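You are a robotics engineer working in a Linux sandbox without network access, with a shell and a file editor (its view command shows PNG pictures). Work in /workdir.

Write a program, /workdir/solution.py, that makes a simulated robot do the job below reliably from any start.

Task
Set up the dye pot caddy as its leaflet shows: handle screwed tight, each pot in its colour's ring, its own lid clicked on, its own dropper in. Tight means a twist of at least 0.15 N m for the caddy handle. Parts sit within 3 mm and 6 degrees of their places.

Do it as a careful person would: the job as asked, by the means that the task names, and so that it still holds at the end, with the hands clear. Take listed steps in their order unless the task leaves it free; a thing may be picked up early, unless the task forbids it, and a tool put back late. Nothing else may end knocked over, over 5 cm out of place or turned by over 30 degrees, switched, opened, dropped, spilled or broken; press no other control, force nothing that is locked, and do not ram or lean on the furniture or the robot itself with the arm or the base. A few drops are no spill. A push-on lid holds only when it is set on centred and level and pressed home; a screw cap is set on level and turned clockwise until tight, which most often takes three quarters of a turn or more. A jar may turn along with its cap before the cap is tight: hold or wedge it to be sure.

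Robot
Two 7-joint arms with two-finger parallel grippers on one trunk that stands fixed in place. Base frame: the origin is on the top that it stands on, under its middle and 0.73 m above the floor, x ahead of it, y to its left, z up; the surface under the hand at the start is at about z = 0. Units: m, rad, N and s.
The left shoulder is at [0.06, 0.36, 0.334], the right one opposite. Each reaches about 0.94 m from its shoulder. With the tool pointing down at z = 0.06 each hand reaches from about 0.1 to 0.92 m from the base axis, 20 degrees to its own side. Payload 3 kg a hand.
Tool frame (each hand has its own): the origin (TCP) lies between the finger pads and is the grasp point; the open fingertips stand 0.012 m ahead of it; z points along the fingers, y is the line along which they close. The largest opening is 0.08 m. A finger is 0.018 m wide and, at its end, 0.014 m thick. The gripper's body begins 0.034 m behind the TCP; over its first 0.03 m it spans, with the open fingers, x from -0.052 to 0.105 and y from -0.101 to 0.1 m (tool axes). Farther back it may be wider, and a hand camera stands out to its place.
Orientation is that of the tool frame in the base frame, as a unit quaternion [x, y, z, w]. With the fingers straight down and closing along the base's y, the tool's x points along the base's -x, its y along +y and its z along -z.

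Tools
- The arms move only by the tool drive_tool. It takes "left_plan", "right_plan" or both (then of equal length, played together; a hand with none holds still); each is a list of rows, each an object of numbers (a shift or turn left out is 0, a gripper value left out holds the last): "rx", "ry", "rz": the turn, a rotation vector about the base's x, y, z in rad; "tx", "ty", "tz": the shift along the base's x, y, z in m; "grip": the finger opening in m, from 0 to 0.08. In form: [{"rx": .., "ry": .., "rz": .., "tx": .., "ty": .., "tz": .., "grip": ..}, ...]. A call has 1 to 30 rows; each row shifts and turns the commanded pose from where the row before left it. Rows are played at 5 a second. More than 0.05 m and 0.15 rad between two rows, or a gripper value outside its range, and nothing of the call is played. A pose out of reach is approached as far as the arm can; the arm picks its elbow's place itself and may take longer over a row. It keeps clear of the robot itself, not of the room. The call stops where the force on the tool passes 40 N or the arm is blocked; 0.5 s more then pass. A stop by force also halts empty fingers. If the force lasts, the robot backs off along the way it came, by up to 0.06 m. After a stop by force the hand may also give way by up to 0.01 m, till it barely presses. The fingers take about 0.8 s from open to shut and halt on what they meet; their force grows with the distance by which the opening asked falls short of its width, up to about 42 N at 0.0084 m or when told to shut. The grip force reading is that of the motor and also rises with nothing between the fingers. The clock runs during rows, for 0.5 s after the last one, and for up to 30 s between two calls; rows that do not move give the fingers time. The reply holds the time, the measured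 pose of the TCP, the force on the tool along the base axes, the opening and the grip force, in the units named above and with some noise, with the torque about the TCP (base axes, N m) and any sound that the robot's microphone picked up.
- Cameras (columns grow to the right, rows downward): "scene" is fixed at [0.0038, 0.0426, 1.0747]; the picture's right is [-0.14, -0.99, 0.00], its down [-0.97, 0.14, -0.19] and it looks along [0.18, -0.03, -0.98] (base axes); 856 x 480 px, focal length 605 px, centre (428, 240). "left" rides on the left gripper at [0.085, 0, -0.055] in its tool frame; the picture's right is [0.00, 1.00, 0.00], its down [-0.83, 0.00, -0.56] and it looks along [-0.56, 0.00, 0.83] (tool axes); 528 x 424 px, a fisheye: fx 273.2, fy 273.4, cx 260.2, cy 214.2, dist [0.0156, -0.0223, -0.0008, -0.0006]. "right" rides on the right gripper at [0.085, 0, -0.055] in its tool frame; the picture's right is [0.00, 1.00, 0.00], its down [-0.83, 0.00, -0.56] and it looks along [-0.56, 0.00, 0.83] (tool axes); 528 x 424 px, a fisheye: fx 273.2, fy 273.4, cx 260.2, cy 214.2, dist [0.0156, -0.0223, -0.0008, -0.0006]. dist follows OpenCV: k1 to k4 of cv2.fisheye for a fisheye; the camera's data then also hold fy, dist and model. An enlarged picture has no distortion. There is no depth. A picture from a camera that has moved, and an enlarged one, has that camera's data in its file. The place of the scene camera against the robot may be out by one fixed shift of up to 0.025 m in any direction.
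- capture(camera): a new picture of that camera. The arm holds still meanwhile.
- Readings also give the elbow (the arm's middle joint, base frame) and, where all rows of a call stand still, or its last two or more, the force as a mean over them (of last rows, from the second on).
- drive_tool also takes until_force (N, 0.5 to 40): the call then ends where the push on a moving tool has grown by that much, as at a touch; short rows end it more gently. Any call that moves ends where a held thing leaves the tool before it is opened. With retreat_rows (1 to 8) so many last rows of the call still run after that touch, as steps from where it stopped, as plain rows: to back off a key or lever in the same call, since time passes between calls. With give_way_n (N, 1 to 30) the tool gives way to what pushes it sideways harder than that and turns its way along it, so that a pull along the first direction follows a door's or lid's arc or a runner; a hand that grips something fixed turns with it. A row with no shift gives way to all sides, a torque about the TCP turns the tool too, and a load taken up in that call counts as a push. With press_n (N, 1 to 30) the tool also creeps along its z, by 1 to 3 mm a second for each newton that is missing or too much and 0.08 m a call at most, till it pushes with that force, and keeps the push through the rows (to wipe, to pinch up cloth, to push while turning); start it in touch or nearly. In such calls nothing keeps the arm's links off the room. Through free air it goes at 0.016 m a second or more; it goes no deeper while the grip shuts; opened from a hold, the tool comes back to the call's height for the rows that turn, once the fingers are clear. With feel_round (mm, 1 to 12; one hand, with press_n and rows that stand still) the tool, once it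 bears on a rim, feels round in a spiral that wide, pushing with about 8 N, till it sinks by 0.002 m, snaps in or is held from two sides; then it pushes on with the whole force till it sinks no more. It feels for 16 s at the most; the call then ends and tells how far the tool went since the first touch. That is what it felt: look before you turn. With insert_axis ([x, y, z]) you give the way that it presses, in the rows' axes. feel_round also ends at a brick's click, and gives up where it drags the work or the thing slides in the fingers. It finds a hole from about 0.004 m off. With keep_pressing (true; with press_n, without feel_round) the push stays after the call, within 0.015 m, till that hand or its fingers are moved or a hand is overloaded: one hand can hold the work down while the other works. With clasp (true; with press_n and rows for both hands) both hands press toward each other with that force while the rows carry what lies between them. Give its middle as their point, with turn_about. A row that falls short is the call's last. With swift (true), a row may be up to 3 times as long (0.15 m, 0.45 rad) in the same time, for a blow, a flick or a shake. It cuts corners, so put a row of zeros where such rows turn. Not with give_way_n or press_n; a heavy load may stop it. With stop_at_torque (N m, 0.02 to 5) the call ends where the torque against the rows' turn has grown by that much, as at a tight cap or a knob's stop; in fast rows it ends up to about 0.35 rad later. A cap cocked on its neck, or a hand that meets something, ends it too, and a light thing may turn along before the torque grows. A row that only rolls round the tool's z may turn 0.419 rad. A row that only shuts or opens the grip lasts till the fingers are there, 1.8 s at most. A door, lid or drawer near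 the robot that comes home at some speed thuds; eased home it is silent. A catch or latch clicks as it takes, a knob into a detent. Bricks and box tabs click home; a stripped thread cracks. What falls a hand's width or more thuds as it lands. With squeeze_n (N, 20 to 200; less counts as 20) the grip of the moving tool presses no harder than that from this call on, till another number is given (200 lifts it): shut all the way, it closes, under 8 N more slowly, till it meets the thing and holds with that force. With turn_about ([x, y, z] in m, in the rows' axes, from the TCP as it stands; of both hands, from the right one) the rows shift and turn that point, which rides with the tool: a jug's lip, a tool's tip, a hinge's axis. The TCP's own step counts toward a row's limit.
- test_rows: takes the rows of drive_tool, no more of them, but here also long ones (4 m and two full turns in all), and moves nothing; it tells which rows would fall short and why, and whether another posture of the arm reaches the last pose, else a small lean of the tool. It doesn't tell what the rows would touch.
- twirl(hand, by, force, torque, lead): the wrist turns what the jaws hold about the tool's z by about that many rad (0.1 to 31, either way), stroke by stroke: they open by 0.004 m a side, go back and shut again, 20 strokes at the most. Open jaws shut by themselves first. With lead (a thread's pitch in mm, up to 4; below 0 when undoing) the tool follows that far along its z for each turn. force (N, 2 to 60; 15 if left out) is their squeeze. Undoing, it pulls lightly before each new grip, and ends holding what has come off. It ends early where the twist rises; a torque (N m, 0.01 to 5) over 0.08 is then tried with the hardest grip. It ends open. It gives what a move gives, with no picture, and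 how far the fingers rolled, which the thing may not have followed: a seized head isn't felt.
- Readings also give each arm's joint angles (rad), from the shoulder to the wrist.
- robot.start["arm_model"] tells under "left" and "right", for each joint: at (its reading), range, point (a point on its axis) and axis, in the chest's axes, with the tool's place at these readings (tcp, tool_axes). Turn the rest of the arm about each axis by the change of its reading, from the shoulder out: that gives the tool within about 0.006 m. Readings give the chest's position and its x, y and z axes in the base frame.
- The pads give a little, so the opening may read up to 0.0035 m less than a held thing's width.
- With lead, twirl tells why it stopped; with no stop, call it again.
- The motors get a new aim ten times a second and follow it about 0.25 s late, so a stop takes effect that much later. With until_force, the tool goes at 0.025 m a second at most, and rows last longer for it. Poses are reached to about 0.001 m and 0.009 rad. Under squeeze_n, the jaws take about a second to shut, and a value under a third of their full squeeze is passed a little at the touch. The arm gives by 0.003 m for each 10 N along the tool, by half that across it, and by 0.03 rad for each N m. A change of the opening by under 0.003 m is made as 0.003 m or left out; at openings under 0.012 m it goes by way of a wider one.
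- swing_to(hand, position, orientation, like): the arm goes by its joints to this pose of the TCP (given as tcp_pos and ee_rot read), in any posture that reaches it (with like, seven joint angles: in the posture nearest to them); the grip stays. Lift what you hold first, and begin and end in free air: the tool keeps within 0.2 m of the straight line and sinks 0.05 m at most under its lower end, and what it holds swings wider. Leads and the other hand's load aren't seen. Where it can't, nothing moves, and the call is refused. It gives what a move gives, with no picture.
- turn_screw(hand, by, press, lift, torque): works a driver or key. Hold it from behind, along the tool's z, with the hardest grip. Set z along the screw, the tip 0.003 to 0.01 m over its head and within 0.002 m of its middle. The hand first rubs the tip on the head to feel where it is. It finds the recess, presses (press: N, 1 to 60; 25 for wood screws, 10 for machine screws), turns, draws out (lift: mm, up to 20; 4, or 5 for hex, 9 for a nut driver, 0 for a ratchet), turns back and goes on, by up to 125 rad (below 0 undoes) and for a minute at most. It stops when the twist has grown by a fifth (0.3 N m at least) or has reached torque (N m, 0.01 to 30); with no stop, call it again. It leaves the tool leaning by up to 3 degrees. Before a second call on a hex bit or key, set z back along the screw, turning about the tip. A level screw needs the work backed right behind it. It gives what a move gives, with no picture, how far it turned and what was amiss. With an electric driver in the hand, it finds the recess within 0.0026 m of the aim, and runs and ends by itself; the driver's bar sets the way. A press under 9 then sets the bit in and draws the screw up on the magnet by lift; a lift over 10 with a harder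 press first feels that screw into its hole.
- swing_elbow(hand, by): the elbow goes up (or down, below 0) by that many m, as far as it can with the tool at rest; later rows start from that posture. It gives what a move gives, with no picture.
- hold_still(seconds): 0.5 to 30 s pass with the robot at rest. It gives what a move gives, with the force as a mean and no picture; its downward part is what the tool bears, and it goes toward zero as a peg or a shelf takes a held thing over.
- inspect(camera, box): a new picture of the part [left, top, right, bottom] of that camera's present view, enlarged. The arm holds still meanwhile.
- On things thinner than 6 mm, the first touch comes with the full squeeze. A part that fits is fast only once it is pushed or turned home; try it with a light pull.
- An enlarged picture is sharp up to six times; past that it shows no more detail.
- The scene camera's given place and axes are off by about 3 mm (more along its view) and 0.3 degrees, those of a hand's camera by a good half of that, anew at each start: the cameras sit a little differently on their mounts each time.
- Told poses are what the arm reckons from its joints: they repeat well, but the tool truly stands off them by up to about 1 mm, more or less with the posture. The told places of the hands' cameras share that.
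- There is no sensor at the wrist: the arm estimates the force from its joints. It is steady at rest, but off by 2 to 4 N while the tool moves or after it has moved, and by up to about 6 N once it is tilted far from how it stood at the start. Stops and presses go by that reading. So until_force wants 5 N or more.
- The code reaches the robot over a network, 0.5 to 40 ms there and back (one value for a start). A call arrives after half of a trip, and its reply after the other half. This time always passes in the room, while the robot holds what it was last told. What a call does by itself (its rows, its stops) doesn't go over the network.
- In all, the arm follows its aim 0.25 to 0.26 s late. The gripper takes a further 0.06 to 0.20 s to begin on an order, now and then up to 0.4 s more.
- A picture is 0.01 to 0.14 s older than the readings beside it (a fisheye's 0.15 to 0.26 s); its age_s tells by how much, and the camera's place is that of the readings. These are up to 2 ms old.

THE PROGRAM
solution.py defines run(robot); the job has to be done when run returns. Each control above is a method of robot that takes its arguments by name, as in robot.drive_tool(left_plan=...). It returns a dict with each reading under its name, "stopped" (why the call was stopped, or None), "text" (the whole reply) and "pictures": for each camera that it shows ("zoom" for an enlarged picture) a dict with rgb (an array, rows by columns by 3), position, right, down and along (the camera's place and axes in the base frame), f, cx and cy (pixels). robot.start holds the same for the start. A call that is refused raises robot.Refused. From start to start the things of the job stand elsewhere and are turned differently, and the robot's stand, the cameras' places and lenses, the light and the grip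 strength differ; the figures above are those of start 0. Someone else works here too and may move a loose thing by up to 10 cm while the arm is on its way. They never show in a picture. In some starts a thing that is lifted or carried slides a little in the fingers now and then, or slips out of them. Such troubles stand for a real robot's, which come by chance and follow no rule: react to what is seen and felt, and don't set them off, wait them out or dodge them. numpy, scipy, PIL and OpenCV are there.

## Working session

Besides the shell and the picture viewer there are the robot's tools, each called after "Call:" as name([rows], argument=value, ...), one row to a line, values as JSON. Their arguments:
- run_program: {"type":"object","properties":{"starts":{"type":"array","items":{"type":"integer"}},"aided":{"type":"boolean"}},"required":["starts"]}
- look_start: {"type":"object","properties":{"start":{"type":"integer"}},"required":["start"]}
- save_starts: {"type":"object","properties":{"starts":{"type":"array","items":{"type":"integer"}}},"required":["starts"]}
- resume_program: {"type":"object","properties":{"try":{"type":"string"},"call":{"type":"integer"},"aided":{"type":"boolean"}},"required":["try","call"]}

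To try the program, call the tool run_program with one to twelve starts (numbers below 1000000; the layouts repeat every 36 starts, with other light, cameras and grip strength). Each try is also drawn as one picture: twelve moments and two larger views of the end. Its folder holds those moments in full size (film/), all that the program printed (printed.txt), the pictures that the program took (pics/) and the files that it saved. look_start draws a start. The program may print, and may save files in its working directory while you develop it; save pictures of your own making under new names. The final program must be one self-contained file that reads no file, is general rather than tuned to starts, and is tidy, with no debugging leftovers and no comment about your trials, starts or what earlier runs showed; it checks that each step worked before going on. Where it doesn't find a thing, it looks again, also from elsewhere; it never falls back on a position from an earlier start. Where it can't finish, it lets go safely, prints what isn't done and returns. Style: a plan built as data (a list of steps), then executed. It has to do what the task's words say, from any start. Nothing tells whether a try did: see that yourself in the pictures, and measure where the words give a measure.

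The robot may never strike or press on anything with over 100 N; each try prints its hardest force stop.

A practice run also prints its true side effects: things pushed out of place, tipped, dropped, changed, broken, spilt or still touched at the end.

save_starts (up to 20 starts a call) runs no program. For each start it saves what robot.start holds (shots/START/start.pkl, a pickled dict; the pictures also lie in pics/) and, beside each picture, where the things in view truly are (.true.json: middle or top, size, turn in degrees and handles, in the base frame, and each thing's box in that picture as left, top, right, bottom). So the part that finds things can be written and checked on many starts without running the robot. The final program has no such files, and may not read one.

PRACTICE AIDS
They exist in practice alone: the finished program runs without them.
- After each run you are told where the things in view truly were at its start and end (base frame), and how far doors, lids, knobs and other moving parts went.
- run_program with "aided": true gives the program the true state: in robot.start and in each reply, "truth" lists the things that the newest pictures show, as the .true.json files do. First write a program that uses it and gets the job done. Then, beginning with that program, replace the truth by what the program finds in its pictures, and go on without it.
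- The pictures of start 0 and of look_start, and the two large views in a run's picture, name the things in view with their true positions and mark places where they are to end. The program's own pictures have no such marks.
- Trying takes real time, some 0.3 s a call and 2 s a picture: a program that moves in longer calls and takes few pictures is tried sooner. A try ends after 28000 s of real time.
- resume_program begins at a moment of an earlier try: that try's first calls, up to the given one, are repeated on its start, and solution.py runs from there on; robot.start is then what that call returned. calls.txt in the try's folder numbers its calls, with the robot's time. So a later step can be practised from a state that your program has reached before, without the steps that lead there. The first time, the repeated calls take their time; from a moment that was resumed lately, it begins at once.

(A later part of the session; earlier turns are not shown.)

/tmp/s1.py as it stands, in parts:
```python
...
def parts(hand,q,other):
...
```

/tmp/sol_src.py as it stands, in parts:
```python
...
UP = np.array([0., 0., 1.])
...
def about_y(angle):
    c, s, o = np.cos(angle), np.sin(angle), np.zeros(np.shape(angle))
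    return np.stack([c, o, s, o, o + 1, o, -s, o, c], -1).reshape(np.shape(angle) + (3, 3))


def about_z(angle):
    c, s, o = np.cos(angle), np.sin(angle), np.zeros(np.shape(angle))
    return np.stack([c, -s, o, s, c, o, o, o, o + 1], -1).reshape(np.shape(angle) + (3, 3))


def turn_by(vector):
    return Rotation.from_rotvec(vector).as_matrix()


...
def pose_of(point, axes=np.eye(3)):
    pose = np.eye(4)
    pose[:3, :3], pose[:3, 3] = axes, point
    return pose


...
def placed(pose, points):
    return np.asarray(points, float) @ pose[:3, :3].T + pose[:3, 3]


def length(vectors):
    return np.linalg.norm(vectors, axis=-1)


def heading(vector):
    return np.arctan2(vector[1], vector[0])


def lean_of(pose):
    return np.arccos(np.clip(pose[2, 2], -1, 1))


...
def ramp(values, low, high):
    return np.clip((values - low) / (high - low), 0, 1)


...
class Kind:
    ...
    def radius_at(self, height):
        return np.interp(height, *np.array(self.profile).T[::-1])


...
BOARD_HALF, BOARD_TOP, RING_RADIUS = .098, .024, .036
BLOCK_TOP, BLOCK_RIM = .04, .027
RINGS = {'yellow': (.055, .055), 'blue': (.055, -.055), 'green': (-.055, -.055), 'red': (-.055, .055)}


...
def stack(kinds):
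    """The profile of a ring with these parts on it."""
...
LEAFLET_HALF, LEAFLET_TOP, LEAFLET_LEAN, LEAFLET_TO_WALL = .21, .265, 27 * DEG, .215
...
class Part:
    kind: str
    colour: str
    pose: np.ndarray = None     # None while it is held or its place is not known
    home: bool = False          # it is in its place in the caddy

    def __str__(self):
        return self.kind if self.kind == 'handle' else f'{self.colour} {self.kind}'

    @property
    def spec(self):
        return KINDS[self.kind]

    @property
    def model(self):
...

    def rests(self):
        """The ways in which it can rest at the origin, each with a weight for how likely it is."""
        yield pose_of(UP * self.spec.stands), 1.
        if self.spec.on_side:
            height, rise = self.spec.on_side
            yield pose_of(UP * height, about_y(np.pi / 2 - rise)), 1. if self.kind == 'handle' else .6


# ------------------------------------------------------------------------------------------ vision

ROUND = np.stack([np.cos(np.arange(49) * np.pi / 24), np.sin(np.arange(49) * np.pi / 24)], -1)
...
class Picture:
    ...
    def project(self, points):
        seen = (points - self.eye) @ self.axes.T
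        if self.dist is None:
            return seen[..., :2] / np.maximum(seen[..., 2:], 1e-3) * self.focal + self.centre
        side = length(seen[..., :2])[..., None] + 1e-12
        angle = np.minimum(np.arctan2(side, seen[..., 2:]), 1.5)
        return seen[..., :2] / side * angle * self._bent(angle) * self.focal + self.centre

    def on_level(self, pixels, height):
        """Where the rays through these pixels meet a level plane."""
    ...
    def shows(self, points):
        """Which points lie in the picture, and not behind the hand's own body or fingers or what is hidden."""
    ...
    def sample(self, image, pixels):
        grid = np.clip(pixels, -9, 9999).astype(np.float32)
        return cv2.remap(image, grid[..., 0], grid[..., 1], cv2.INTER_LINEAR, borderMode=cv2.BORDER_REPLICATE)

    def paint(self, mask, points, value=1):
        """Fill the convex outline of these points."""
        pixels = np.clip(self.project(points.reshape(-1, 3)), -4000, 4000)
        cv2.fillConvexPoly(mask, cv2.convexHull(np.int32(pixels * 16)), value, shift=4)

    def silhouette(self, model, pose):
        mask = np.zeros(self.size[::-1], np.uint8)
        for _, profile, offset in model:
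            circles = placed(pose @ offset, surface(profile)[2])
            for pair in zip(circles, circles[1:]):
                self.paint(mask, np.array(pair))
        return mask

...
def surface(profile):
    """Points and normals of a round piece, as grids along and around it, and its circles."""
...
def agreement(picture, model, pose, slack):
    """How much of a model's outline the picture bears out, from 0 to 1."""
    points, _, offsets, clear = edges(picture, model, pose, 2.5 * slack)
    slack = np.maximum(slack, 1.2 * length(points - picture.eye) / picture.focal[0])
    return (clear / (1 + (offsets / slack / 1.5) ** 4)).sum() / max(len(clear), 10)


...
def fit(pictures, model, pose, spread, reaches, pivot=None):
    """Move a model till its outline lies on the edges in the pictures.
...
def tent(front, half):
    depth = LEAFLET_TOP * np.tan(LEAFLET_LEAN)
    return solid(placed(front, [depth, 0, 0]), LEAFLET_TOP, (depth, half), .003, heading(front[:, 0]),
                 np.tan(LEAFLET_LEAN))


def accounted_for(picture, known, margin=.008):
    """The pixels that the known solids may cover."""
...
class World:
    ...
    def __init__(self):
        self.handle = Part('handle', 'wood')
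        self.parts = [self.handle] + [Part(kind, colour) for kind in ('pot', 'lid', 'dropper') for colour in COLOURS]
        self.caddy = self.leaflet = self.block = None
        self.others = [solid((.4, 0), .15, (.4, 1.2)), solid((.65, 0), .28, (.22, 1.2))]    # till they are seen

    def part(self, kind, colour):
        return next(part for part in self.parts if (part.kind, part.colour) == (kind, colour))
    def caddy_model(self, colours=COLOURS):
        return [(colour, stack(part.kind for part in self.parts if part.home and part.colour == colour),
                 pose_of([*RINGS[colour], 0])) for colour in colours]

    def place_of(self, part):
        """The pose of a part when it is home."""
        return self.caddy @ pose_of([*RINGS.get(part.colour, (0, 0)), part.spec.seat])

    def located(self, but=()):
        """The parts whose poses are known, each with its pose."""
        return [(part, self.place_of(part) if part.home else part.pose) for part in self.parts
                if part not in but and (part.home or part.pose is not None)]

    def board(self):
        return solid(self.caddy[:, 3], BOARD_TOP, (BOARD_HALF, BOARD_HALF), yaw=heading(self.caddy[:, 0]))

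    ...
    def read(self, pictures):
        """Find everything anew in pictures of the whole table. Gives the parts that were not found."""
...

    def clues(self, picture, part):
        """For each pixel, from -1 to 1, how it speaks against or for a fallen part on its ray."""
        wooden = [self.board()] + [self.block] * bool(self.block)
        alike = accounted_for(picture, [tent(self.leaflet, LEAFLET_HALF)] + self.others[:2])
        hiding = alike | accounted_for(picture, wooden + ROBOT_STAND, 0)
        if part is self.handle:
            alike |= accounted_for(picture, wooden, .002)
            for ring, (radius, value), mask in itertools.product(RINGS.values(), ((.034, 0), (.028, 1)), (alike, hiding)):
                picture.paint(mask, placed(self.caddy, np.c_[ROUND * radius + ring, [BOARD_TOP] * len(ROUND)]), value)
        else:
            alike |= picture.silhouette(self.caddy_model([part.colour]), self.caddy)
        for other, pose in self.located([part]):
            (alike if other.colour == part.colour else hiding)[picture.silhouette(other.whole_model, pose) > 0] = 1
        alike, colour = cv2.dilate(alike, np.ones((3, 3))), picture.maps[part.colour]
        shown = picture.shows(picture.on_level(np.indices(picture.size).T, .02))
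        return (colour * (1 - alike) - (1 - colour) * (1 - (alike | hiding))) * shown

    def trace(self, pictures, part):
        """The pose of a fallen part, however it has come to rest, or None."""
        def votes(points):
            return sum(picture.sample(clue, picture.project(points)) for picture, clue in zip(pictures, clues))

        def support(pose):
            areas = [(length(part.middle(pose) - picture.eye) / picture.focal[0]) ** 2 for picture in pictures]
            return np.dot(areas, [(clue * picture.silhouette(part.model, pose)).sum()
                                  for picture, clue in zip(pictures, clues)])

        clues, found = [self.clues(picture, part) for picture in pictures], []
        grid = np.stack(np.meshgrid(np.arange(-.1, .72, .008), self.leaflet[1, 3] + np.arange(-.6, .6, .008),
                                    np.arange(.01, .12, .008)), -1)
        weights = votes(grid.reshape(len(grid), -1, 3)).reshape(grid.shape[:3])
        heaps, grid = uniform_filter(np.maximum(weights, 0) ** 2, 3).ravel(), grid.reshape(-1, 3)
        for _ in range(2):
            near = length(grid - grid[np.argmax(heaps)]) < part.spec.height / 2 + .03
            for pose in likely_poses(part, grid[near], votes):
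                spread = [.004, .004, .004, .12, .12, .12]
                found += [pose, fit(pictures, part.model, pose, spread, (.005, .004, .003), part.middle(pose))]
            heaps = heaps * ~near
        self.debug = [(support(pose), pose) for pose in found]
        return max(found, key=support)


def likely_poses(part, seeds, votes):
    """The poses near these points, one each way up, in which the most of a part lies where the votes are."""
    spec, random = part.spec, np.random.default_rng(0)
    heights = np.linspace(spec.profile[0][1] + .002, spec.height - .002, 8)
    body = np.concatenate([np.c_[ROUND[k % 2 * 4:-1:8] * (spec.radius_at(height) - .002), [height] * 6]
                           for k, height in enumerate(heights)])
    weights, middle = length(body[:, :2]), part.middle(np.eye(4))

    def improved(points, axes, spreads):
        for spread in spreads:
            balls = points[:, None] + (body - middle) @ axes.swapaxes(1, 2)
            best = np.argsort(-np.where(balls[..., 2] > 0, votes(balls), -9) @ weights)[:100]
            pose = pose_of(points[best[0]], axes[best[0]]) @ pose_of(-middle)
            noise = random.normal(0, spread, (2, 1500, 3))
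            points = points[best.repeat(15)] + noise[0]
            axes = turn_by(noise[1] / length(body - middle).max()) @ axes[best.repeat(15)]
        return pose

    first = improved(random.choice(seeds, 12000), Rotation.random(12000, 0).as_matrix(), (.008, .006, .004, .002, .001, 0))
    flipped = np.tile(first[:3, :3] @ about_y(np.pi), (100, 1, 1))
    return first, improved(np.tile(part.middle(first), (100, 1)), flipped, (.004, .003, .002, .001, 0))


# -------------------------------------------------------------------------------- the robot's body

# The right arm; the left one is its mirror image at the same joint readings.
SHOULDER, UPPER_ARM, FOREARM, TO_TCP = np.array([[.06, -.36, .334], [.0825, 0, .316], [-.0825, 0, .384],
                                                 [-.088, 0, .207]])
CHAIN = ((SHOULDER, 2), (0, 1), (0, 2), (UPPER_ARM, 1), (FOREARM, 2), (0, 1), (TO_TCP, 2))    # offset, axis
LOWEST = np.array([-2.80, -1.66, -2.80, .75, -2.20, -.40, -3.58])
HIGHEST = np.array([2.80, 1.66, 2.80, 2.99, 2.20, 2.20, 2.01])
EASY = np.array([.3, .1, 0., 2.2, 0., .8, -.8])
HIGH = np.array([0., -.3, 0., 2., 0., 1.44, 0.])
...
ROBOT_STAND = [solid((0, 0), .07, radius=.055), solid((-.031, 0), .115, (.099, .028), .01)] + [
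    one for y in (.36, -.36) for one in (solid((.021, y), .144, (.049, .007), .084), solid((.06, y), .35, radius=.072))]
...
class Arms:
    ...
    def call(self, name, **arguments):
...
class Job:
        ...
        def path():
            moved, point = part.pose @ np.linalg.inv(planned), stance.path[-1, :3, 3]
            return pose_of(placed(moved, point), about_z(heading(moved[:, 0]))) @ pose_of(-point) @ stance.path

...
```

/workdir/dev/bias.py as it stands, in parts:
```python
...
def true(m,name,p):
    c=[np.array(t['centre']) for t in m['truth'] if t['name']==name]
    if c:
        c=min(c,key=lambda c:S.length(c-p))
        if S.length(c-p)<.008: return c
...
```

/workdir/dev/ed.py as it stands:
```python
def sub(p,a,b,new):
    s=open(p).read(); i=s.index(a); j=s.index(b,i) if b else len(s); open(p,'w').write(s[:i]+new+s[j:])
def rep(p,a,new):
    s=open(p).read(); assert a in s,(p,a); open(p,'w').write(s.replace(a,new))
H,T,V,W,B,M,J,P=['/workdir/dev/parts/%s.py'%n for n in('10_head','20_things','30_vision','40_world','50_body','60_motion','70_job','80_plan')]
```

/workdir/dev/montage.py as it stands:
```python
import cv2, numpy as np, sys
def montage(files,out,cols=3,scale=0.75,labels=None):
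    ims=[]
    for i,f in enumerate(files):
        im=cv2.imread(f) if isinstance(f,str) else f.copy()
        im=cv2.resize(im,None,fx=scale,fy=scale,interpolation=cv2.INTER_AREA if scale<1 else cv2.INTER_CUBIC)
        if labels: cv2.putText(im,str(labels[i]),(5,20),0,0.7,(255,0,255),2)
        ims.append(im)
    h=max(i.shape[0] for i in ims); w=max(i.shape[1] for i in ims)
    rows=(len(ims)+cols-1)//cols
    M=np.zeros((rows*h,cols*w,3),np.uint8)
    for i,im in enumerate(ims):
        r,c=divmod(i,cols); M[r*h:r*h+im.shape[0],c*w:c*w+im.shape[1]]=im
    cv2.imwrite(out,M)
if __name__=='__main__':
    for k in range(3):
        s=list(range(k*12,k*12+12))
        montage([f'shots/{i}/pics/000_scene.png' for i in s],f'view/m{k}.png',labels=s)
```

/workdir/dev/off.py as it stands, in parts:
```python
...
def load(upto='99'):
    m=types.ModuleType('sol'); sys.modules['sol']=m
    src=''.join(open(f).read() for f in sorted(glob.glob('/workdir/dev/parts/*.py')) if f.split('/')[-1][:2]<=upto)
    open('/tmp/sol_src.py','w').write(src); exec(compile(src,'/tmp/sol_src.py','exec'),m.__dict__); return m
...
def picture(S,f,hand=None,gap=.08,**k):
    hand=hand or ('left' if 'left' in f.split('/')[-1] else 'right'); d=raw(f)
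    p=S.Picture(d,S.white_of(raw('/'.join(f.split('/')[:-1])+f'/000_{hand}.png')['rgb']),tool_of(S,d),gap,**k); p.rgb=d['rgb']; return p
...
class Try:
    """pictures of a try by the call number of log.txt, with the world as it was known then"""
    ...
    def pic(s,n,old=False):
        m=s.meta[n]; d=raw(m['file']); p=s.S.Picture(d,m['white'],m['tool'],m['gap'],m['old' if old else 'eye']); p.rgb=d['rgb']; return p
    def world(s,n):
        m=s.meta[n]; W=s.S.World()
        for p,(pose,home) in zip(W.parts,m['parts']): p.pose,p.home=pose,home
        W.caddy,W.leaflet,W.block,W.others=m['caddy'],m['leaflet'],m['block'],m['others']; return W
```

View /workdir/view/a.png

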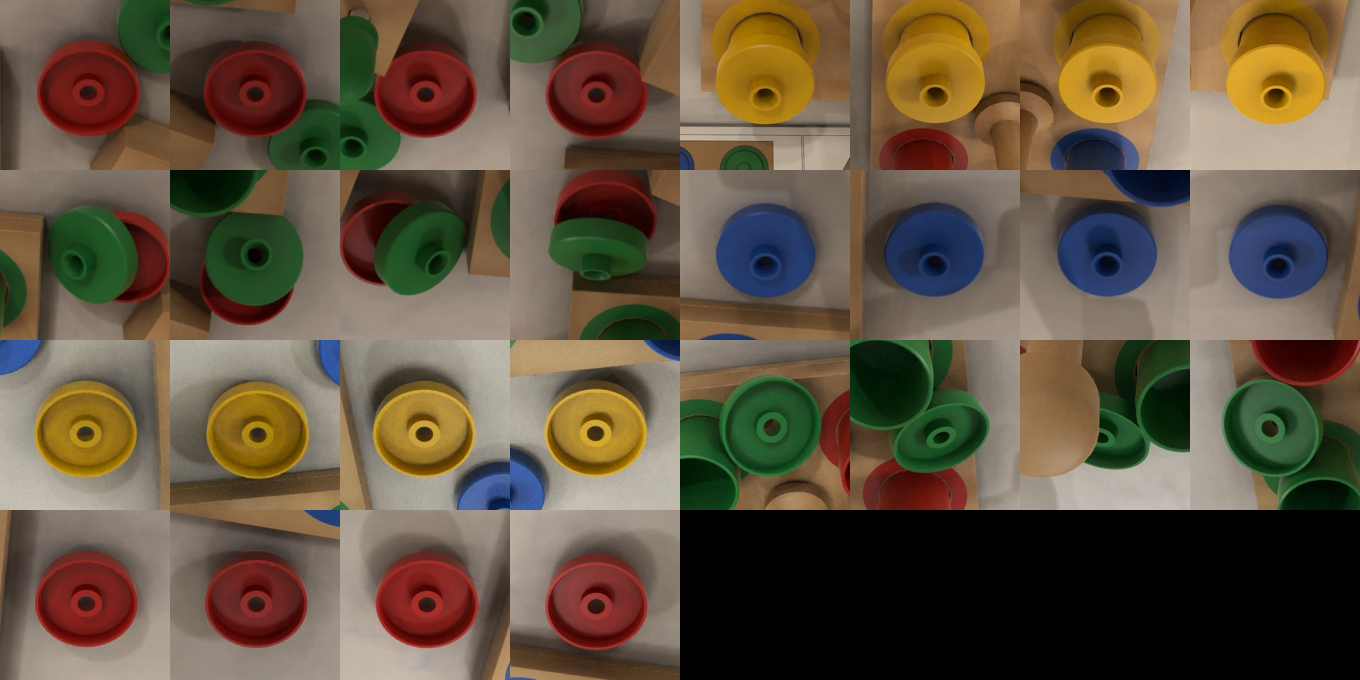

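```bash
cd /workdir && python - <<'E'
import sys; sys.path.insert(0,'dev')
from ed import *
# --- things
rep(T,'''    home: bool = False          # it is in its place in the caddy
''','''    home: bool = False          # it is in its place in the caddy
    astray: bool = False        # it may rest in any way, on or against other things
''')
rep(T,'''    def rests(self):''','''    def agree(self, pose, other):
        """Whether two poses put its coloured piece at the same place."""
        ends = np.outer([self.spec.profile[0][1] - .01, self.spec.height + .01], UP)
        return other is not None and length(placed(pose - other, ends)).max() < .005

    def rests(self):''')
rep(T,'''    def rests(self):
        """The ways in which it can rest at the origin, each with a weight for how likely it is."""
        yield pose_of(UP * self.spec.stands), 1.
        if self.spec.on_side:
            height, rise = self.spec.on_side
            yield pose_of(UP * height, about_y(np.pi / 2 - rise)), 1. if self.kind == 'handle' else .6
''','''    def rests(self):
        """The ways in which it can rest at the origin, each with a weight for how likely it is."""
        yield pose_of(UP * self.spec.stands), 1.
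        if self.spec.on_side:
            yield self.on_its_side(), 1. if self.kind == 'handle' else .6

    def on_its_side(self):
        height, rise = self.spec.on_side
        return pose_of([-self.spec.height / 2, 0, height], about_y(np.pi / 2 - rise))
''')
# --- vision
s=open(V).read().rstrip('\n')+'''


def likely_poses(part, seeds, votes):
    """The poses near these points, one each way up, in which the most of a part lies where the votes are."""
    spec, random, middle = part.spec, np.random.default_rng(0), part.middle(np.eye(4))
    body = np.concatenate([np.c_[ROUND[k % 2 * 4:-1:8] * (spec.radius_at(height) - .002), [height] * 6] - middle
                           for k, height in enumerate(np.linspace(spec.profile[0][1] + .002, spec.height - .002, 8))])

    def improved(points, axes, spreads):
        for spread in spreads:
            bodies = points[:, None] + body @ axes.swapaxes(1, 2)
            best = np.argsort(-np.where(bodies[..., 2] > 0, votes(bodies), -30) @ length(body[:, :2]))[:100].repeat(15)
            shifts, turns = random.normal(0, spread, (2, len(best), 3))
            points, axes = points[best] + shifts, turn_by(turns / length(body).max()) @ axes[best]
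        return pose_of(points[0], axes[0]) @ pose_of(-middle)

    spreads = (.008, .006, .004, .003, .002, .001, 0)
    one = improved(random.choice(seeds, 12000), Rotation.random(12000, 0).as_matrix(), spreads)
    thick = placed(one, np.average(body, 0, length(body[:, :2]) ** 2) * 2 + middle)
    return one, improved(thick[None], one[None, :3, :3] @ about_y(np.pi), spreads[3:])


def hole_seen(picture, pose):
    """How much darker a lid's hole is than the rim round it, at the end that faces the camera."""
    height = LID_HOLE[int((picture.eye - pose[:3, 3]) @ pose[:3, 2] > 0)]
    circles = placed(pose, [np.c_[ROUND * radius, [height] * len(ROUND)] for radius in (.003, .0075)])
    hole, rim = picture.sample(picture.smooth, picture.project(circles)).max(-1).mean(-1)
    return 1 - hole / (rim + 1) if picture.maps and picture.shows(circles).all() else 0.


'''
open(V,'w').write(s.replace('picture.maps and ',''))
rep(T,"BLOCK_TOP, BLOCK_RIM = .04, .027\n","BLOCK_TOP, BLOCK_RIM = .04, .027\nLID_HOLE = (.005, .022)     # heights of its two ends\n")
# --- world
s=open(W).read(); s=s[:s.index('    def clues(self, picture, part):')]+'''    def clues(self, picture, part):
        """For each pixel, from -1 to 1, how it speaks against or for a fallen part on its ray."""
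        wooden = [self.board()] + [self.block] * bool(self.block)
        alike = accounted_for(picture, [tent(self.leaflet, LEAFLET_HALF)] + self.strangers)
        hiding = accounted_for(picture, wooden + ROBOT_STAND, 0)
        if part is self.handle:
            alike |= accounted_for(picture, wooden, .002)
            for ring, (radius, value) in itertools.product(RINGS.values(), ((.034, 0), (.028, 1))):
                for mask in (alike, hiding):
                    picture.paint(mask, placed(self.caddy, [[*rim, BOARD_TOP] for rim in ring + ROUND * radius]), value)
        else:
            alike |= picture.silhouette(self.caddy_model([part.colour]), self.caddy)
        for other, pose in self.located([part]):
            (alike if other.colour == part.colour else hiding)[picture.silhouette(other.whole_model, pose) > 0] = 1
        alike, colour = cv2.dilate(alike, np.ones((3, 3))), picture.maps[part.colour]
        shown = picture.shows(picture.on_level(np.indices(picture.size).T, .02))
        return (colour * (1 - alike) - (1 - colour) * (1 - (alike | hiding))) * shown

    def trace(self, pictures, part, expected=()):
        """The pose of a fallen part, however it has come to rest, or None. Expected poses win a close call."""
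        def votes(points):
            return sum(picture.sample(clue, picture.project(points)) for picture, clue in zip(pictures, clues))

        def support(pose):
            """How much of the part the clues bear out, in a mean picture that shows it."""
            masks = [picture.silhouette(part.model, pose) for picture in pictures]
            share = np.mean([(clue * mask).sum() / (mask.sum() + 1) for clue, mask in zip(clues, masks)])
            if part.kind == 'lid':
                share *= 1 + np.mean([hole_seen(picture, pose) for picture in pictures if picture.dist is None] or 0)
            return share * (placed(pose, surface(part.spec.profile)[2])[..., 2].min() > -.004)

        clues, found = [self.clues(picture, part) for picture in pictures], []
        grid = np.stack(np.meshgrid(np.arange(-.1, .72, .008), self.leaflet[1, 3] + np.arange(-.52, .52, .008),
                                    np.arange(.01, .12, .008)), -1)
        heaps = np.maximum(votes(grid.reshape(len(grid), -1, 3)), 0).reshape(grid.shape[:3])
        heaps, spread = uniform_filter(heaps ** 2, 3), [.004, .004, .004, .12, .12, .12]
        for _ in range(2):
            near = length(grid - grid[heaps == heaps.max()][0]) < part.spec.height / 2 + .03
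            for pose in likely_poses(part, grid[near], votes):
                found += [pose, fit(pictures, part.model, pose, spread, (.005, .004, .003), part.middle(pose))]
            heaps[near] = 0
        scored = [(support(pose), pose) for pose in found] + [(1.05 * support(pose), pose) for pose in expected]
        self.debug = scored
        score, pose = max(scored, key=lambda one: one[0])
        return pose if score > .02 else None


'''
open(W,'w').write(s)
rep(W,"    # till they are seen\n","    # till they are seen\n        self.strangers = []                 # the same, as seen before anything fell\n")
E
cat > dev/strays.py <<'E'
import sys,time; sys.path.insert(0,'/workdir/dev')
from off import *
np.set_printoptions(precision=3,suppress=True,linewidth=200)
S=load()
def cases(runs):
    for R in runs:
        t=Try(S,R.split('/')[-1]); ns=sorted(t.meta)
        try: drops=pickle.load(open(t.R+'/drops.pkl','rb'))
        except FileNotFoundError: continue
        first=pickle.load(open(sorted(glob.glob(t.R+'/world*.pkl'))[0],'rb'))['others']; t.poses={}
        for d in drops:
            a,b,c,e=d['pics']; W=t.world(ns[a]); part=W.parts[d['part']]; W.strangers=list(first); W.others=list(first)
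            for k,p in t.poses.items():
                if W.parts[k].pose is None and not W.parts[k].home and W.parts[k] is not part: W.parts[k].pose=p
            lost=[p for p in W.parts if p is not part and p.colour==part.colour and p.pose is None and not p.home]
            if d['true']: yield t,d,W,part,ns[a:b],ns[b:c],ns[c:e],not lost
def err(part,pose,true):
    if pose is None: return 'NONE'
    return 'err %s tilt %3.0f/%3d'%(((S.placed(pose,S.UP*part.spec.height/2)-true['centre'])*1e3).round(0),S.lean_of(pose)/S.DEG,true['tilt'])
if __name__=='__main__':
    for t,d,W,part,A,B,C,clean in cases(sys.argv[1:]):
        t0=time.time(); pics=[t.pic(n) for n in A+B]; p1=W.trace(pics,part); t1=time.time()-t0; s1=max([x[0] for x in W.debug])
        close=[t.pic(n) for n in C]; p2=W.trace(pics[:8]+close,part,[W.place_of(part)])
        if p2 is not None: t.poses[d['part']]=p2
        print(t.R[-2:],'%-14s'%part,'' if clean else '*','z%.3f'%d['true']['centre'][2],err(part,p1,d['true']),'%.2f |'%s1,len(C),err(part,p2,d['true']),(np.array([x[0] for x in W.debug])*100).astype(int),flush=True)
        pickle.dump(t.poses,open(t.R+'/traced.pkl','wb'))
E
export OMP_NUM_THREADS=1; (timeout 570 python dev/strays.py runs/029_start{9,15,0,11} > /tmp/a.txt 2>&1 &  timeout 570 python dev/strays.py runs/029_start{13,1,18,4} > /tmp/b.txt 2>&1; wait); cat /tmp/a.txt /tmp/b.txt | sed 's/  */ /g;s/\. / /g;s/err //g'
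```

```text
t9 handle z0.031 [ 0 1 -0.] tilt 104/103 0.24 | 4 [-0 -0 -1.] tilt 103/103 [37 38 27 0 37 38 27 0 -5]
t9 red lid z0.069 NONE 0.02 | 4 [-1 -0 -1.] tilt 0/ 0 [2 4 3 6 3 6 2 4 6]
t9 yellow lid z0.069 [109 114 -58.] tilt 159/ 0 0.04 | 4 [-0 1 1.] tilt 1/ 0 [5 8 4 5 4 8 4 5 7]
t9 green lid z0.035 [-154 -344 6.] tilt 59/ 0 0.56 | 4 [-164 -347 -2.] tilt 116/ 0 [42 40 43 42 43 41 43 41 -2]
t9 blue lid * z0.035 [-60 108 -9.] tilt 95/ 0 0.60 | 4 [-64 109 -8.] tilt 81/ 0 [ 74 72 74 72 72 71 74 73 -12]
t9 green dropper z0.011 [ 1 1 -3.] tilt 87/ 90 0.18 | 3 [ 0 1 -2.] tilt 88/ 90 [45 46 42 0 45 46 42 0 0]
t9 blue dropper * z0.011 [-247 -109 48.] tilt 153/ 90 0.31 | 4 [-0 1 1.] tilt 92/ 90 [ 39 39 39 0 24 23 24 24 -18]
15 handle z0.020 [ 0 0 -1.] tilt 93/ 92 0.57 | 4 [0 0 0.] tilt 92/ 92 [71 74 60 67 71 74 60 66 -2]
15 red pot z0.053 [-1 2 -1.] tilt 3/ 0 0.55 | 4 [-1 1 -1.] tilt 1/ 0 [76 79 76 76 77 79 75 75 -6]
15 yellow pot z0.043 [-13 7 -9.] tilt 2/ 50 0.17 | 4 [-10 10 -9.] tilt 8/ 50 [23 23 25 25 23 23 25 25 5]
15 green pot z0.024 [ 1 -1 0.] tilt 89/ 87 0.23 | 3 [ 0 -1 0.] tilt 88/ 87 [48 49 44 0 49 49 43 44 -6]
15 blue pot z0.024 [-1 0 1.] tilt 85/ 87 0.47 | 2 [-2 0 1.] tilt 78/ 87 [71 70 0 0 70 70 0 0 -1]
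15 red lid z0.011 [-0 1 1.] tilt 7/ 0 0.60 | 4 [-0 1 1.] tilt 4/ 0 [ 69 119 97 0 45 46 44 43 -6]
15 blue lid z0.011 [-0 -1 1.] tilt 7/ 0 0.59 | 4 [ 0 -0 1.] tilt 2/ 0 [115 127 0 0 123 127 0 0 -5]
15 green lid z0.011 [-1 0 4.] tilt 16/ 0 0.20 | 4 [-1 0 -0.] tilt 3/ 0 [ 61 66 48 0 57 66 49 0 -13]
15 red dropper z0.011 [ -33 -296 10.] tilt 107/ 90 0.67 | 3 [ -27 -293 7.] tilt 98/ 90 [ 55 54 55 55 19 19 19 19 -12]
15 yellow dropper z0.011 [52 28 2.] tilt 92/ 90 0.49 | 4 [1 1 0.] tilt 91/ 90 [64 66 64 65 3 3 3 2 0]
15 blue dropper z0.058 [-0 1 -0.] tilt 6/ 7 0.37 | 4 [-0 1 1.] tilt 6/ 7 [67 67 65 66 66 67 65 67 -3]
t0 handle z0.020 [ 1 -0 -1.] tilt 92/ 92 0.45 | 4 [1 0 0.] tilt 92/ 92 [66 68 57 60 68 68 54 60 -7]
t0 red lid z0.011 [-0 1 -0.] tilt 6/ 0 0.48 | 2 [-0 1 -0.] tilt 4/ 0 [64 90 52 0 91 90 67 0 -1]
t0 yellow lid z0.011 [0 0 1.] tilt 5/ 0 0.65 | 4 [-0 0 -0.] tilt 5/ 0 [113 117 0 0 115 117 0 0 -1]
t0 green lid z0.069 [ -6 -26 -20.] tilt 115/ 0 0.03 | 4 [126 78 -17.] tilt 91/ 0 [3 2 5 2 8 6 7 7 6]
t0 blue lid z0.069 [229 1 -36.] tilt 103/ 0 0.03 | 4 [223 0 -18.] tilt 80/ 0 [8 6 9 9 6 7 7 6 5]
t0 red dropper z0.058 [ 0 -0 -2.] tilt 8/ 9 0.46 | 4 [ 7 4 51.] tilt 172/ 9 [ 68 70 69 70 68 70 69 70 -12]
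t0 yellow dropper z0.011 [ 2 0 -0.] tilt 89/ 90 0.32 | 3 [ 0 0 -3.] tilt 86/ 90 [ 49 48 45 46 1 1 1 1 -17]
11 handle z0.020 [ 0 -0 1.] tilt 91/ 92 0.36 | 4 [ 1 0 -0.] tilt 91/ 92 [60 61 50 53 59 61 48 53 -4]
11 red dropper z0.011 [-1 1 -1.] tilt 89/ 90 0.47 | 4 [-1 1 -1.] tilt 89/ 90 [59 61 57 58 0 0 0 0 -1]
11 yellow dropper z0.038 [-38 -5 -40.] tilt 36/130 0.40 | 4 [-39 -5 -40.] tilt 38/130 [51 50 52 49 1 1 1 1 -2]
11 green dropper z0.011 [ 5 -10 -9.] tilt 41/ 90 0.17 | 4 [-0 0 -0.] tilt 89/ 90 [25 27 23 25 8 6 8 6 -5]
13 handle z0.020 [ 2 0 -1.] tilt 92/ 92 0.35 | 3 [2 0 0.] tilt 91/ 92 [54 54 46 49 54 54 0 49 -4]
13 red lid z0.011 [-0 3 12.] tilt 31/180 0.62 | 4 [ 2 -0 2.] tilt 160/180 [ 69 65 113 103 65 65 120 104 0]
13 yellow lid z0.069 [ 1 1 -9.] tilt 177/ 0 0.03 | 4 [ 1 -1 1.] tilt 3/ 0 [4 4 3 7 3 4 5 8 7]
13 green lid z0.026 [ 0 0 -2.] tilt 45/ 36 0.56 | 4 [ 1 -1 1.] tilt 36/ 36 [110 112 94 94 103 112 90 94 0]
13 blue lid z0.011 [-1 -1 5.] tilt 16/ 0 0.66 | 4 [ 1 -1 1.] tilt 6/ 0 [107 0 87 123 125 125 0 0 -1]
13 red dropper z0.066 [ 8 -15 -10.] tilt 13/ 42 0.27 | 4 [ 6 -9 -5.] tilt 24/ 42 [ 43 43 42 42 42 43 42 42 -12]
13 green dropper z0.011 [ 1 -0 1.] tilt 91/ 90 0.34 | 4 [1 0 1.] tilt 90/ 90 [50 51 49 49 1 0 1 1 -3]
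13 blue dropper z0.010 [0 0 2.] tilt 90/ 90 0.39 | 4 [0 0 1.] tilt 90/ 90 [52 53 50 51 7 8 6 7 -7]
t1 handle z0.020 [ 0 -1 1.] tilt 92/ 92 0.40 | 4 [ 1 -1 1.] tilt 92/ 92 [62 63 49 56 62 63 51 55 -5]
t1 red lid z0.011 [ 2 -2 2.] tilt 158/180 0.62 | 4 [ 2 -2 2.] tilt 165/180 [ 75 64 121 109 67 65 112 109 0]
t1 yellow lid z0.011 [-1 -0 1.] tilt 6/ 0 0.61 | 4 [-1 -0 0.] tilt 5/ 0 [116 119 89 0 101 119 0 0 0]
t1 green lid z0.011 [0 0 1.] tilt 6/ 0 0.39 | 4 [0 0 0.] tilt 5/ 0 [91 98 79 0 92 98 72 0 0]
t1 blue lid z0.011 [-167 254 22.] tilt 96/ 0 0.58 | 3 [ 0 -0 2.] tilt 5/ 0 [68 69 63 0 44 41 42 41 -5]
t1 red dropper z0.051 [ 37 -4 -35.] tilt 30/ 90 0.37 | 4 [ 0 -1 2.] tilt 93/ 90 [52 53 49 51 52 52 51 54 -2]
t1 yellow dropper z0.011 [-0 -0 -0.] tilt 90/ 90 0.52 | 4 [-1 -1 1.] tilt 90/ 90 [ 67 68 65 65 0 0 0 0 -11]
18 handle z0.020 [ 1 1 -0.] tilt 91/ 92 0.42 | 4 [ 0 1 -0.] tilt 92/ 92 [53 54 45 50 53 54 44 50 -3]
18 red lid z0.011 [1 3 3.] tilt 9/ 0 0.35 | 4 [0 1 2.] tilt 3/ 0 [81 82 66 0 80 82 61 0 0]
18 yellow lid z0.011 [1 2 5.] tilt 154/180 0.62 | 4 [0 2 2.] tilt 173/180 [ 73 64 122 122 77 64 120 123 0]
18 green lid z0.038 [-8 6 -1.] tilt 76/157 0.47 | 4 [2 1 2.] tilt 97/157 [60 57 61 68 54 63 57 70 -1]
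18 blue lid z0.033 [ 1 5 -7.] tilt 108/ 0 0.67 | 4 [ 0 -3 -5.] tilt 58/ 0 [80 76 91 86 78 79 88 87 -2]
18 red dropper z0.011 [-1 1 -3.] tilt 84/ 90 0.39 | 4 [-1 1 2.] tilt 92/ 90 [ 46 50 46 48 49 50 49 49 -10]
18 yellow dropper z0.011 [-1 0 -3.] tilt 82/ 90 0.42 | 4 [-0 1 -2.] tilt 84/ 90 [65 65 62 61 4 3 4 3 -5]
18 green dropper z0.058 [ 0 -0 1.] tilt 2/ 2 0.48 | 4 [ 1 2 -0.] tilt 2/ 2 [65 65 65 65 14 14 14 13 -8]
18 blue dropper z0.065 [ 2 -23 -9.] tilt 8/ 41 0.27 | 4 [ 1 -16 -7.] tilt 16/ 41 [36 36 37 37 34 37 38 38 0]
t4 handle z0.067 [-1 -0 -0.] tilt 0/ 0 0.49 | 4 [-1 -0 -0.] tilt 0/ 0 [62 66 0 0 64 67 0 0 -3]
t4 red dropper z0.011 [56 3 -6.] tilt 79/ 90 0.22 | 3 [-0 1 1.] tilt 92/ 90 [38 41 38 0 0 0 0 0 -6]
t4 yellow dropper z0.072 [-60 38 -41.] tilt 38/ 0 0.06 | 4 [ 0 -0 0.] tilt 0/ 0 [16 19 16 19 8 8 8 8 19]
t4 green dropper z0.072 [ -4 -13 11.] tilt 27/ 0 0.18 | 4 [ -2 -10 3.] tilt 15/ 0 [23 25 22 24 24 25 22 25 25]
t4 blue dropper z0.011 [ 37 -23 -2.] tilt 87/ 90 0.20 | 3 [ 37 -23 2.] tilt 91/ 90 [36 37 35 35 37 37 35 35 -5]
```

```bash
cd /workdir && python - <<'E'
import sys; sys.path.insert(0,'dev')
from ed import *
sub(V,"def likely_poses(part, seeds, votes):","def hole_seen(",'''def rays_near(pictures, clues, point, reach, count):
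    """Rays of the pictures that pass a point within some reach: directions, moments, and their pixels' clues."""
    found, random = [], np.random.default_rng(0)
    for picture, clue in zip(pictures, clues):
        targets = point + random.uniform(-reach, reach, (count // len(pictures), 2)) @ picture.axes[:2]
        ways = (targets - picture.eye) / length(targets - picture.eye)[:, None]
        found.append(np.c_[ways, np.cross(picture.eye, ways), picture.sample(clue, picture.project(targets)[None])[0]])
    found = np.concatenate(found).astype(np.float32)
    return np.split(found[np.abs(found[:, 6]) > .05], (3, 6), 1)


def clues_met(spec, feet, axes, rays):
    """For many poses of a part, given by its lower end and its axis: the sum of the clues on the rays that meet it."""
    (ways, moments, clues), feet, axes = rays, feet.astype(np.float32), axes.astype(np.float32)
    along = axes @ ways.T
    across = 1.000001 - along ** 2
    miss = (axes @ moments.T - np.cross(axes, feet) @ ways.T) ** 2 / across
    nearest = (axes @ np.cross(ways, moments).T + along * (feet @ ways.T) - (axes * feet).sum(1)[:, None]) / across
    slant = across / (along ** 2 + 1e-6)
    met = miss < np.interp(nearest, *np.array(spec.profile).T[::-1], 0, 0) ** 2
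    for radius, height in spec.profile:
        met |= miss + slant * (nearest - height) ** 2 < radius ** 2
    return (met @ clues)[:, 0]


def likely_poses(pictures, clues, part, point):
    """The poses near a point, one each way up, in which a part explains the most."""
    spec, random = part.spec, np.random.default_rng(0)
    height = (spec.profile[0][1] + spec.profile[-1 - 2 * (part.kind == 'lid')][1]) / 2
    size, rim = max(spec.height - height, spec.radius), np.array(spec.profile + spec.tube)

    def improved(points, axes, rays, spreads):
        for spread in spreads:
            feet = points - height * axes
            lowest = (feet[:, 2:] + axes[:, 2:] * rim[:, 1] - length(axes[:, :2])[:, None] * rim[:, 0]).min(1)
            best = np.argsort(-clues_met(spec, feet, axes, rays) * ramp(lowest, -.012, -.002))[:60].repeat(15)
            shifts, turns = random.normal(0, spread, (2, len(best), 3))
            points, axes = points[best] + shifts, axes[best] + turns / size
            axes /= length(axes)[:, None]
        return points[:1], axes[:1]

    points, axes = improved(point + random.normal(0, size / 2, (6000, 3)), Rotation.random(6000, 0).apply(UP),
                            rays_near(pictures, clues, point, 2 * size + .01, 4000), (.008, .006, .004, .003, 0))
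    rays = rays_near(pictures, clues, points[0], size + .015, 6000)
    for way in (1, -1):
        (middle,), (axis,) = improved(points, way * axes, rays, (.004, .003, .002, .001, .0005, 0))
        yield pose_of(middle, about_z(heading(axis)) @ about_y(np.arccos(axis[2]))) @ pose_of(-height * UP)


''')
sub(W,"    def trace(self, pictures, part, expected=()):",None,'''    def whereabouts(self, pictures, part):
        """The points where a fallen part is most likely to be."""
        grid = np.stack(np.meshgrid(np.arange(-.1, .72, .008), self.leaflet[1, 3] + np.arange(-.52, .52, .008),
                                    np.arange(.01, .12, .008)), -1)
        votes = sum(picture.sample(self.clues(picture, part), picture.project(grid.reshape(len(grid), -1, 3)))
                    for picture in pictures)
        heaps = uniform_filter(np.maximum(votes, 0).reshape(grid.shape[:3]) ** 2, 3)
        for _ in range(2):
            near = length(grid - grid[heaps == heaps.max()][0]) < part.spec.height / 2 + .02
            yield np.average(grid[near], 0, heaps[near] ** 2 + 1e-9)
            heaps[near] = 0

    def trace(self, pictures, part, point):
        """The pose of a fallen part near a point, however it has come to rest, and the weight of the evidence."""
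        def weight(pose):
            rays = rays_near(pictures, clues, part.middle(pose), size, 30000)
            share = clues_met(part.spec, pose[None, :3, 3], pose[None, :3, 2], rays)[0] / 30000 * 4 * size ** 2 / area
            signs = [agreement(picture, part.model, pose, .001) + (part.kind == 'lid' and hole_seen(picture, pose))
                     for picture in close]
            self.debug.append((share, np.mean(signs)))
            return share * (1 + np.mean(signs))

        self.debug = []
        clues, close = [self.clues(picture, part) for picture in pictures], [one for one in pictures if not one.dist]
        size, area = part.spec.height / 2 + .025, 2 * np.trapezoid(*np.array(part.spec.profile).T)
        found = list(likely_poses(pictures, clues, part, point))
        found += [fit(close, part.model, pose, [.001] * 3 + [.03] * 3, (.003, .0015), part.middle(pose)) for pose in found]
        expected = [pose for pose in (part.pose, self.place_of(part)) if pose is not None]
        return max([(weight(pose), pose) for pose in found] + [(1.1 * weight(pose), pose) for pose in expected],
                   key=lambda one: one[0])


''')
E
python -c "import numpy; print(numpy.__version__)"
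python - <<'E'
s=open('/workdir/dev/strays.py').read()
s=s[:s.index("if __name__")]+'''if __name__=='__main__':
    for t,d,W,part,A,B,C,clean in cases(sys.argv[1:]):
        pics=[t.pic(n) for n in A]; pts=list(W.whereabouts(pics,part)); close=[t.pic(n) for n in C]
        tc=np.array(d['true']['centre']); k=np.argmin(S.length(pts-tc)); pt=pts[k] if S.length(pts[k]-tc)<.07 else part.middle(W.place_of(part)) if S.length(part.middle(W.place_of(part))-tc)<.07 else tc
        t0=time.time(); w,p2=W.trace(pics+close,part,pt)
        t.poses[d['part']]=p2
        print(t.R[-2:],'%-14s'%part,'' if clean else '*','z%.3f'%tc[2],(S.length(pts-tc)*1e3).astype(int),len(C),err(part,p2,d['true']),'%.2f'%w,' '.join('%d/%d'%(a*100,b*100) for a,b in W.debug),'%.0fs'%(time.time()-t0),flush=True)
        pickle.dump(t.poses,open(t.R+'/traced.pkl','wb'))
'''
open('/workdir/dev/strays.py','w').write(s)
E
export OMP_NUM_THREADS=1; (timeout 570 python dev/strays.py runs/029_start{9,15,0,11} > /tmp/a.txt 2>&1 &  timeout 570 python dev/strays.py runs/029_start{13,1,18,4} > /tmp/b.txt 2>&1; wait); cat /tmp/a.txt /tmp/b.txt | sed 's/  */ /g;s/\. / /g;s/err //g;s/tilt //'
```

```text
2.3.5
t9 handle z0.031 [45 59] 4 [-0 -0 -1.] 103/103 0.77 47/56 38/23 47/62 39/26 -5/0 2s
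t9 red lid z0.069 [23 54] 4 [-1 -0 -1.] 0/ 0 0.24 11/73 12/29 11/88 12/27 10/114 1s
t9 yellow lid z0.069 [28 57] 4 [-1 -0 3.] 9/ 0 0.32 16/34 17/69 16/32 17/87 11/106 1s
t9 green lid z0.035 [388 373] 4 [ 3 -12 6.] 33/ 0 0.01 1/19 0/10 1/33 0/10 -7/4 1s
t9 blue lid * z0.035 [124 136] 4 [ -8 -13 -16.] 147/ 0 0.00 0/0 0/12 0/9 0/24 -38/2 1s
t9 green dropper z0.011 [358 32] 3 [ 0 1 -0.] 92/ 90 1.01 53/82 49/55 53/87 48/56 0/0 1s
t9 blue dropper * z0.011 [284 26] 4 [1 1 8.] 103/ 90 0.80 50/53 46/43 50/58 46/45 -18/0 2s
15 handle z0.020 [34 45] 4 [-0 -0 1.] 92/ 92 1.62 88/77 76/34 88/82 79/41 -2/0 2s
15 red pot z0.053 [15 36] 4 [-1 1 -1.] 1/ 0 1.35 81/63 72/33 81/64 73/37 -3/4 2s
15 yellow pot z0.043 [30 59] 4 [-18 6 9.] 47/ 50 0.30 25/13 24/8 25/15 24/8 3/3 1s
15 green pot z0.024 [ 3 40] 3 [-1 -0 1.] 89/ 87 1.23 70/67 63/33 69/76 62/35 -8/2 2s
15 blue pot z0.024 [ 5 74] 2 [-2 -0 1.] 78/ 87 1.79 107/57 101/39 108/64 101/43 0/0 2s
15 red lid z0.011 [242 8] 4 [-1 0 1.] 1/ 0 6.11 262/105 235/53 263/132 242/53 -19/10 2s
15 blue lid z0.011 [ 8 17] 4 [1 0 0.] 2/ 0 6.82 266/139 241/78 270/151 249/69 -1/0 2s
15 green lid z0.011 [ 9 19] 4 [-0 0 -1.] 1/ 0 3.68 153/139 118/81 152/141 121/85 -16/0 2s
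15 red dropper z0.011 [266 272] 3 [ -6 -54 -1.] 91/ 90 0.40 28/24 27/29 28/40 27/36 -8/0 1s
15 yellow dropper z0.011 [ 32 230] 4 [ 1 1 -1.] 90/ 90 1.33 77/64 74/46 75/76 74/47 0/0 2s
15 blue dropper z0.058 [22 70] 4 [-5 4 53.] 172/ 7 1.65 85/84 87/66 86/86 91/80 0/0 2s
t0 handle z0.020 [24 46] 4 [1 0 0.] 92/ 92 1.64 87/81 78/39 88/85 79/42 -12/0 3s
t0 red lid z0.011 [10 17] 2 [1 1 1.] 1/ 0 4.88 190/151 162/33 191/154 166/41 -2/0 2s
t0 yellow lid z0.011 [11 15] 4 [ 0 0 -1.] 2/ 0 6.15 254/128 210/80 258/137 221/68 -3/0 2s
t0 green lid z0.069 [136 104] 4 [0 0 1.] 3/ 0 0.26 12/32 11/104 12/41 11/120 9/116 1s
t0 blue lid z0.069 [223 273] 4 [0 2 1.] 7/ 0 0.22 11/46 9/91 11/62 10/107 8/119 1s
t0 red dropper z0.058 [20 68] 4 [0 0 1.] 9/ 9 1.42 73/92 74/78 73/93 75/85 -16/0 2s
t0 yellow dropper z0.011 [ 32 476] 3 [ 1 0 -1.] 90/ 90 1.11 54/56 60/84 54/59 60/85 -22/0 2s
11 handle z0.020 [22 54] 4 [ 1 1 -1.] 92/ 92 1.37 71/74 64/34 73/86 65/45 -6/0 2s
11 red dropper z0.011 [ 28 217] 4 [-0 1 -0.] 91/ 90 1.65 86/79 85/53 87/87 85/54 0/0 3s
11 yellow dropper z0.038 [ 30 215] 4 [-1 -0 1.] 131/130 1.22 67/71 44/17 69/76 49/24 -3/0 3s
11 green dropper z0.011 [ 21 342] 4 [-0 -2 1.] 92/ 90 0.55 34/36 34/46 33/44 35/57 -9/0 2s
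13 handle z0.020 [34 54] 3 [1 1 1.] 92/ 92 1.17 65/77 56/39 64/81 57/42 -6/0 2s
13 red lid z0.011 [12 24] 4 [1 0 2.] 179/180 6.36 257/55 274/115 256/59 273/132 -1/0 2s
13 yellow lid z0.069 [27 43] 4 [ 0 -2 4.] 12/ 0 0.28 17/27 16/61 18/37 16/69 11/111 1s
13 green lid z0.026 [ 6 22] 4 [ 1 -0 1.] 35/ 36 5.63 242/73 235/129 242/84 234/140 -1/11 2s
13 blue lid z0.011 [ 8 27] 4 [ 1 -1 1.] 2/ 0 6.64 277/132 247/61 276/140 255/54 -2/8 2s
13 red dropper z0.066 [28 98] 4 [-1 2 2.] 46/ 42 0.80 50/52 51/33 50/56 52/35 -8/3 1s
13 green dropper z0.011 [ 24 291] 4 [1 0 1.] 89/ 90 1.09 63/64 61/38 64/70 61/39 -3/0 2s
13 blue dropper z0.010 [ 30 112] 4 [0 0 1.] 89/ 90 1.12 65/67 61/44 65/71 62/45 -12/0 2s
t1 handle z0.020 [28 43] 4 [ 0 -1 1.] 92/ 92 1.44 77/84 68/37 77/85 69/42 -9/0 3s
t1 red lid z0.011 [ 7 29] 4 [-0 -1 2.] 177/180 6.86 267/49 284/115 262/66 282/142 0/0 2s
t1 yellow lid z0.011 [ 5 26] 4 [-1 0 1.] 1/ 0 6.74 274/138 230/63 273/146 245/63 0/0 3s
t1 green lid z0.011 [ 8 21] 4 [0 0 0.] 2/ 0 5.16 208/137 179/61 209/146 192/51 -1/0 2s
t1 blue lid z0.011 [306 301] 3 [-0 0 2.] 2/ 0 3.55 146/133 131/48 146/141 139/52 -22/0 2s
t1 red dropper z0.051 [21 77] 4 [-0 0 -0.] 87/ 90 1.14 63/68 62/44 63/79 63/49 -3/0 1s
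t1 yellow dropper z0.011 [ 30 101] 4 [-1 -1 1.] 88/ 90 1.69 90/83 87/54 90/87 87/57 -19/0 3s
18 handle z0.020 [29 38] 4 [-0 1 -1.] 92/ 92 1.15 64/76 61/38 64/77 62/43 -4/0 2s
18 red lid z0.011 [10 17] 4 [0 0 1.] 1/ 0 4.11 165/126 144/51 165/147 164/61 -1/0 2s
18 yellow lid z0.011 [ 8 26] 4 [-0 1 1.] 176/180 6.57 251/52 267/137 250/67 265/147 0/0 2s
18 green lid z0.038 [ 8 29] 4 [-0 1 -1.] 158/157 3.23 164/41 176/55 164/64 174/85 -2/14 1s
18 blue lid z0.033 [ 5 22] 4 [-0 0 0.] 4/ 0 6.44 269/122 286/62 269/139 286/69 -3/8 2s
18 red dropper z0.011 [ 30 116] 4 [-4 1 9.] 102/ 90 0.89 60/41 59/27 60/47 59/33 -12/0 2s
18 yellow dropper z0.011 [ 43 542] 4 [ 0 0 -1.] 88/ 90 1.68 89/86 81/52 89/87 81/56 -8/0 3s
18 green dropper z0.058 [20 68] 4 [ 1 1 54.] 179/ 2 1.17 59/89 62/82 59/91 62/85 -13/0 2s
18 blue dropper z0.065 [29 64] 4 [-0 0 1.] 41/ 41 0.69 45/52 44/32 45/52 44/34 3/3 1s
t4 handle z0.067 [25 39] 4 [-0 -0 1.] 0/ 0 1.38 74/74 57/26 76/81 59/29 -7/0 3s
t4 red dropper z0.011 [22 71] 3 [-0 1 1.] 89/ 90 0.89 47/79 45/52 47/88 46/51 -7/0 2s
t4 yellow dropper z0.072 [26 82] 4 [ 3 1 54.] 164/ 0 0.28 19/36 17/44 19/41 17/46 17/43 1s
t4 green dropper z0.072 [26 97] 4 [ 1 3 55.] 175/ 0 0.47 30/44 32/43 30/46 31/46 28/39 1s
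t4 blue dropper z0.011 [28 86] 3 [ 37 -22 3.] 93/ 90 0.75 41/63 38/43 41/81 38/55 -7/0 1s
```

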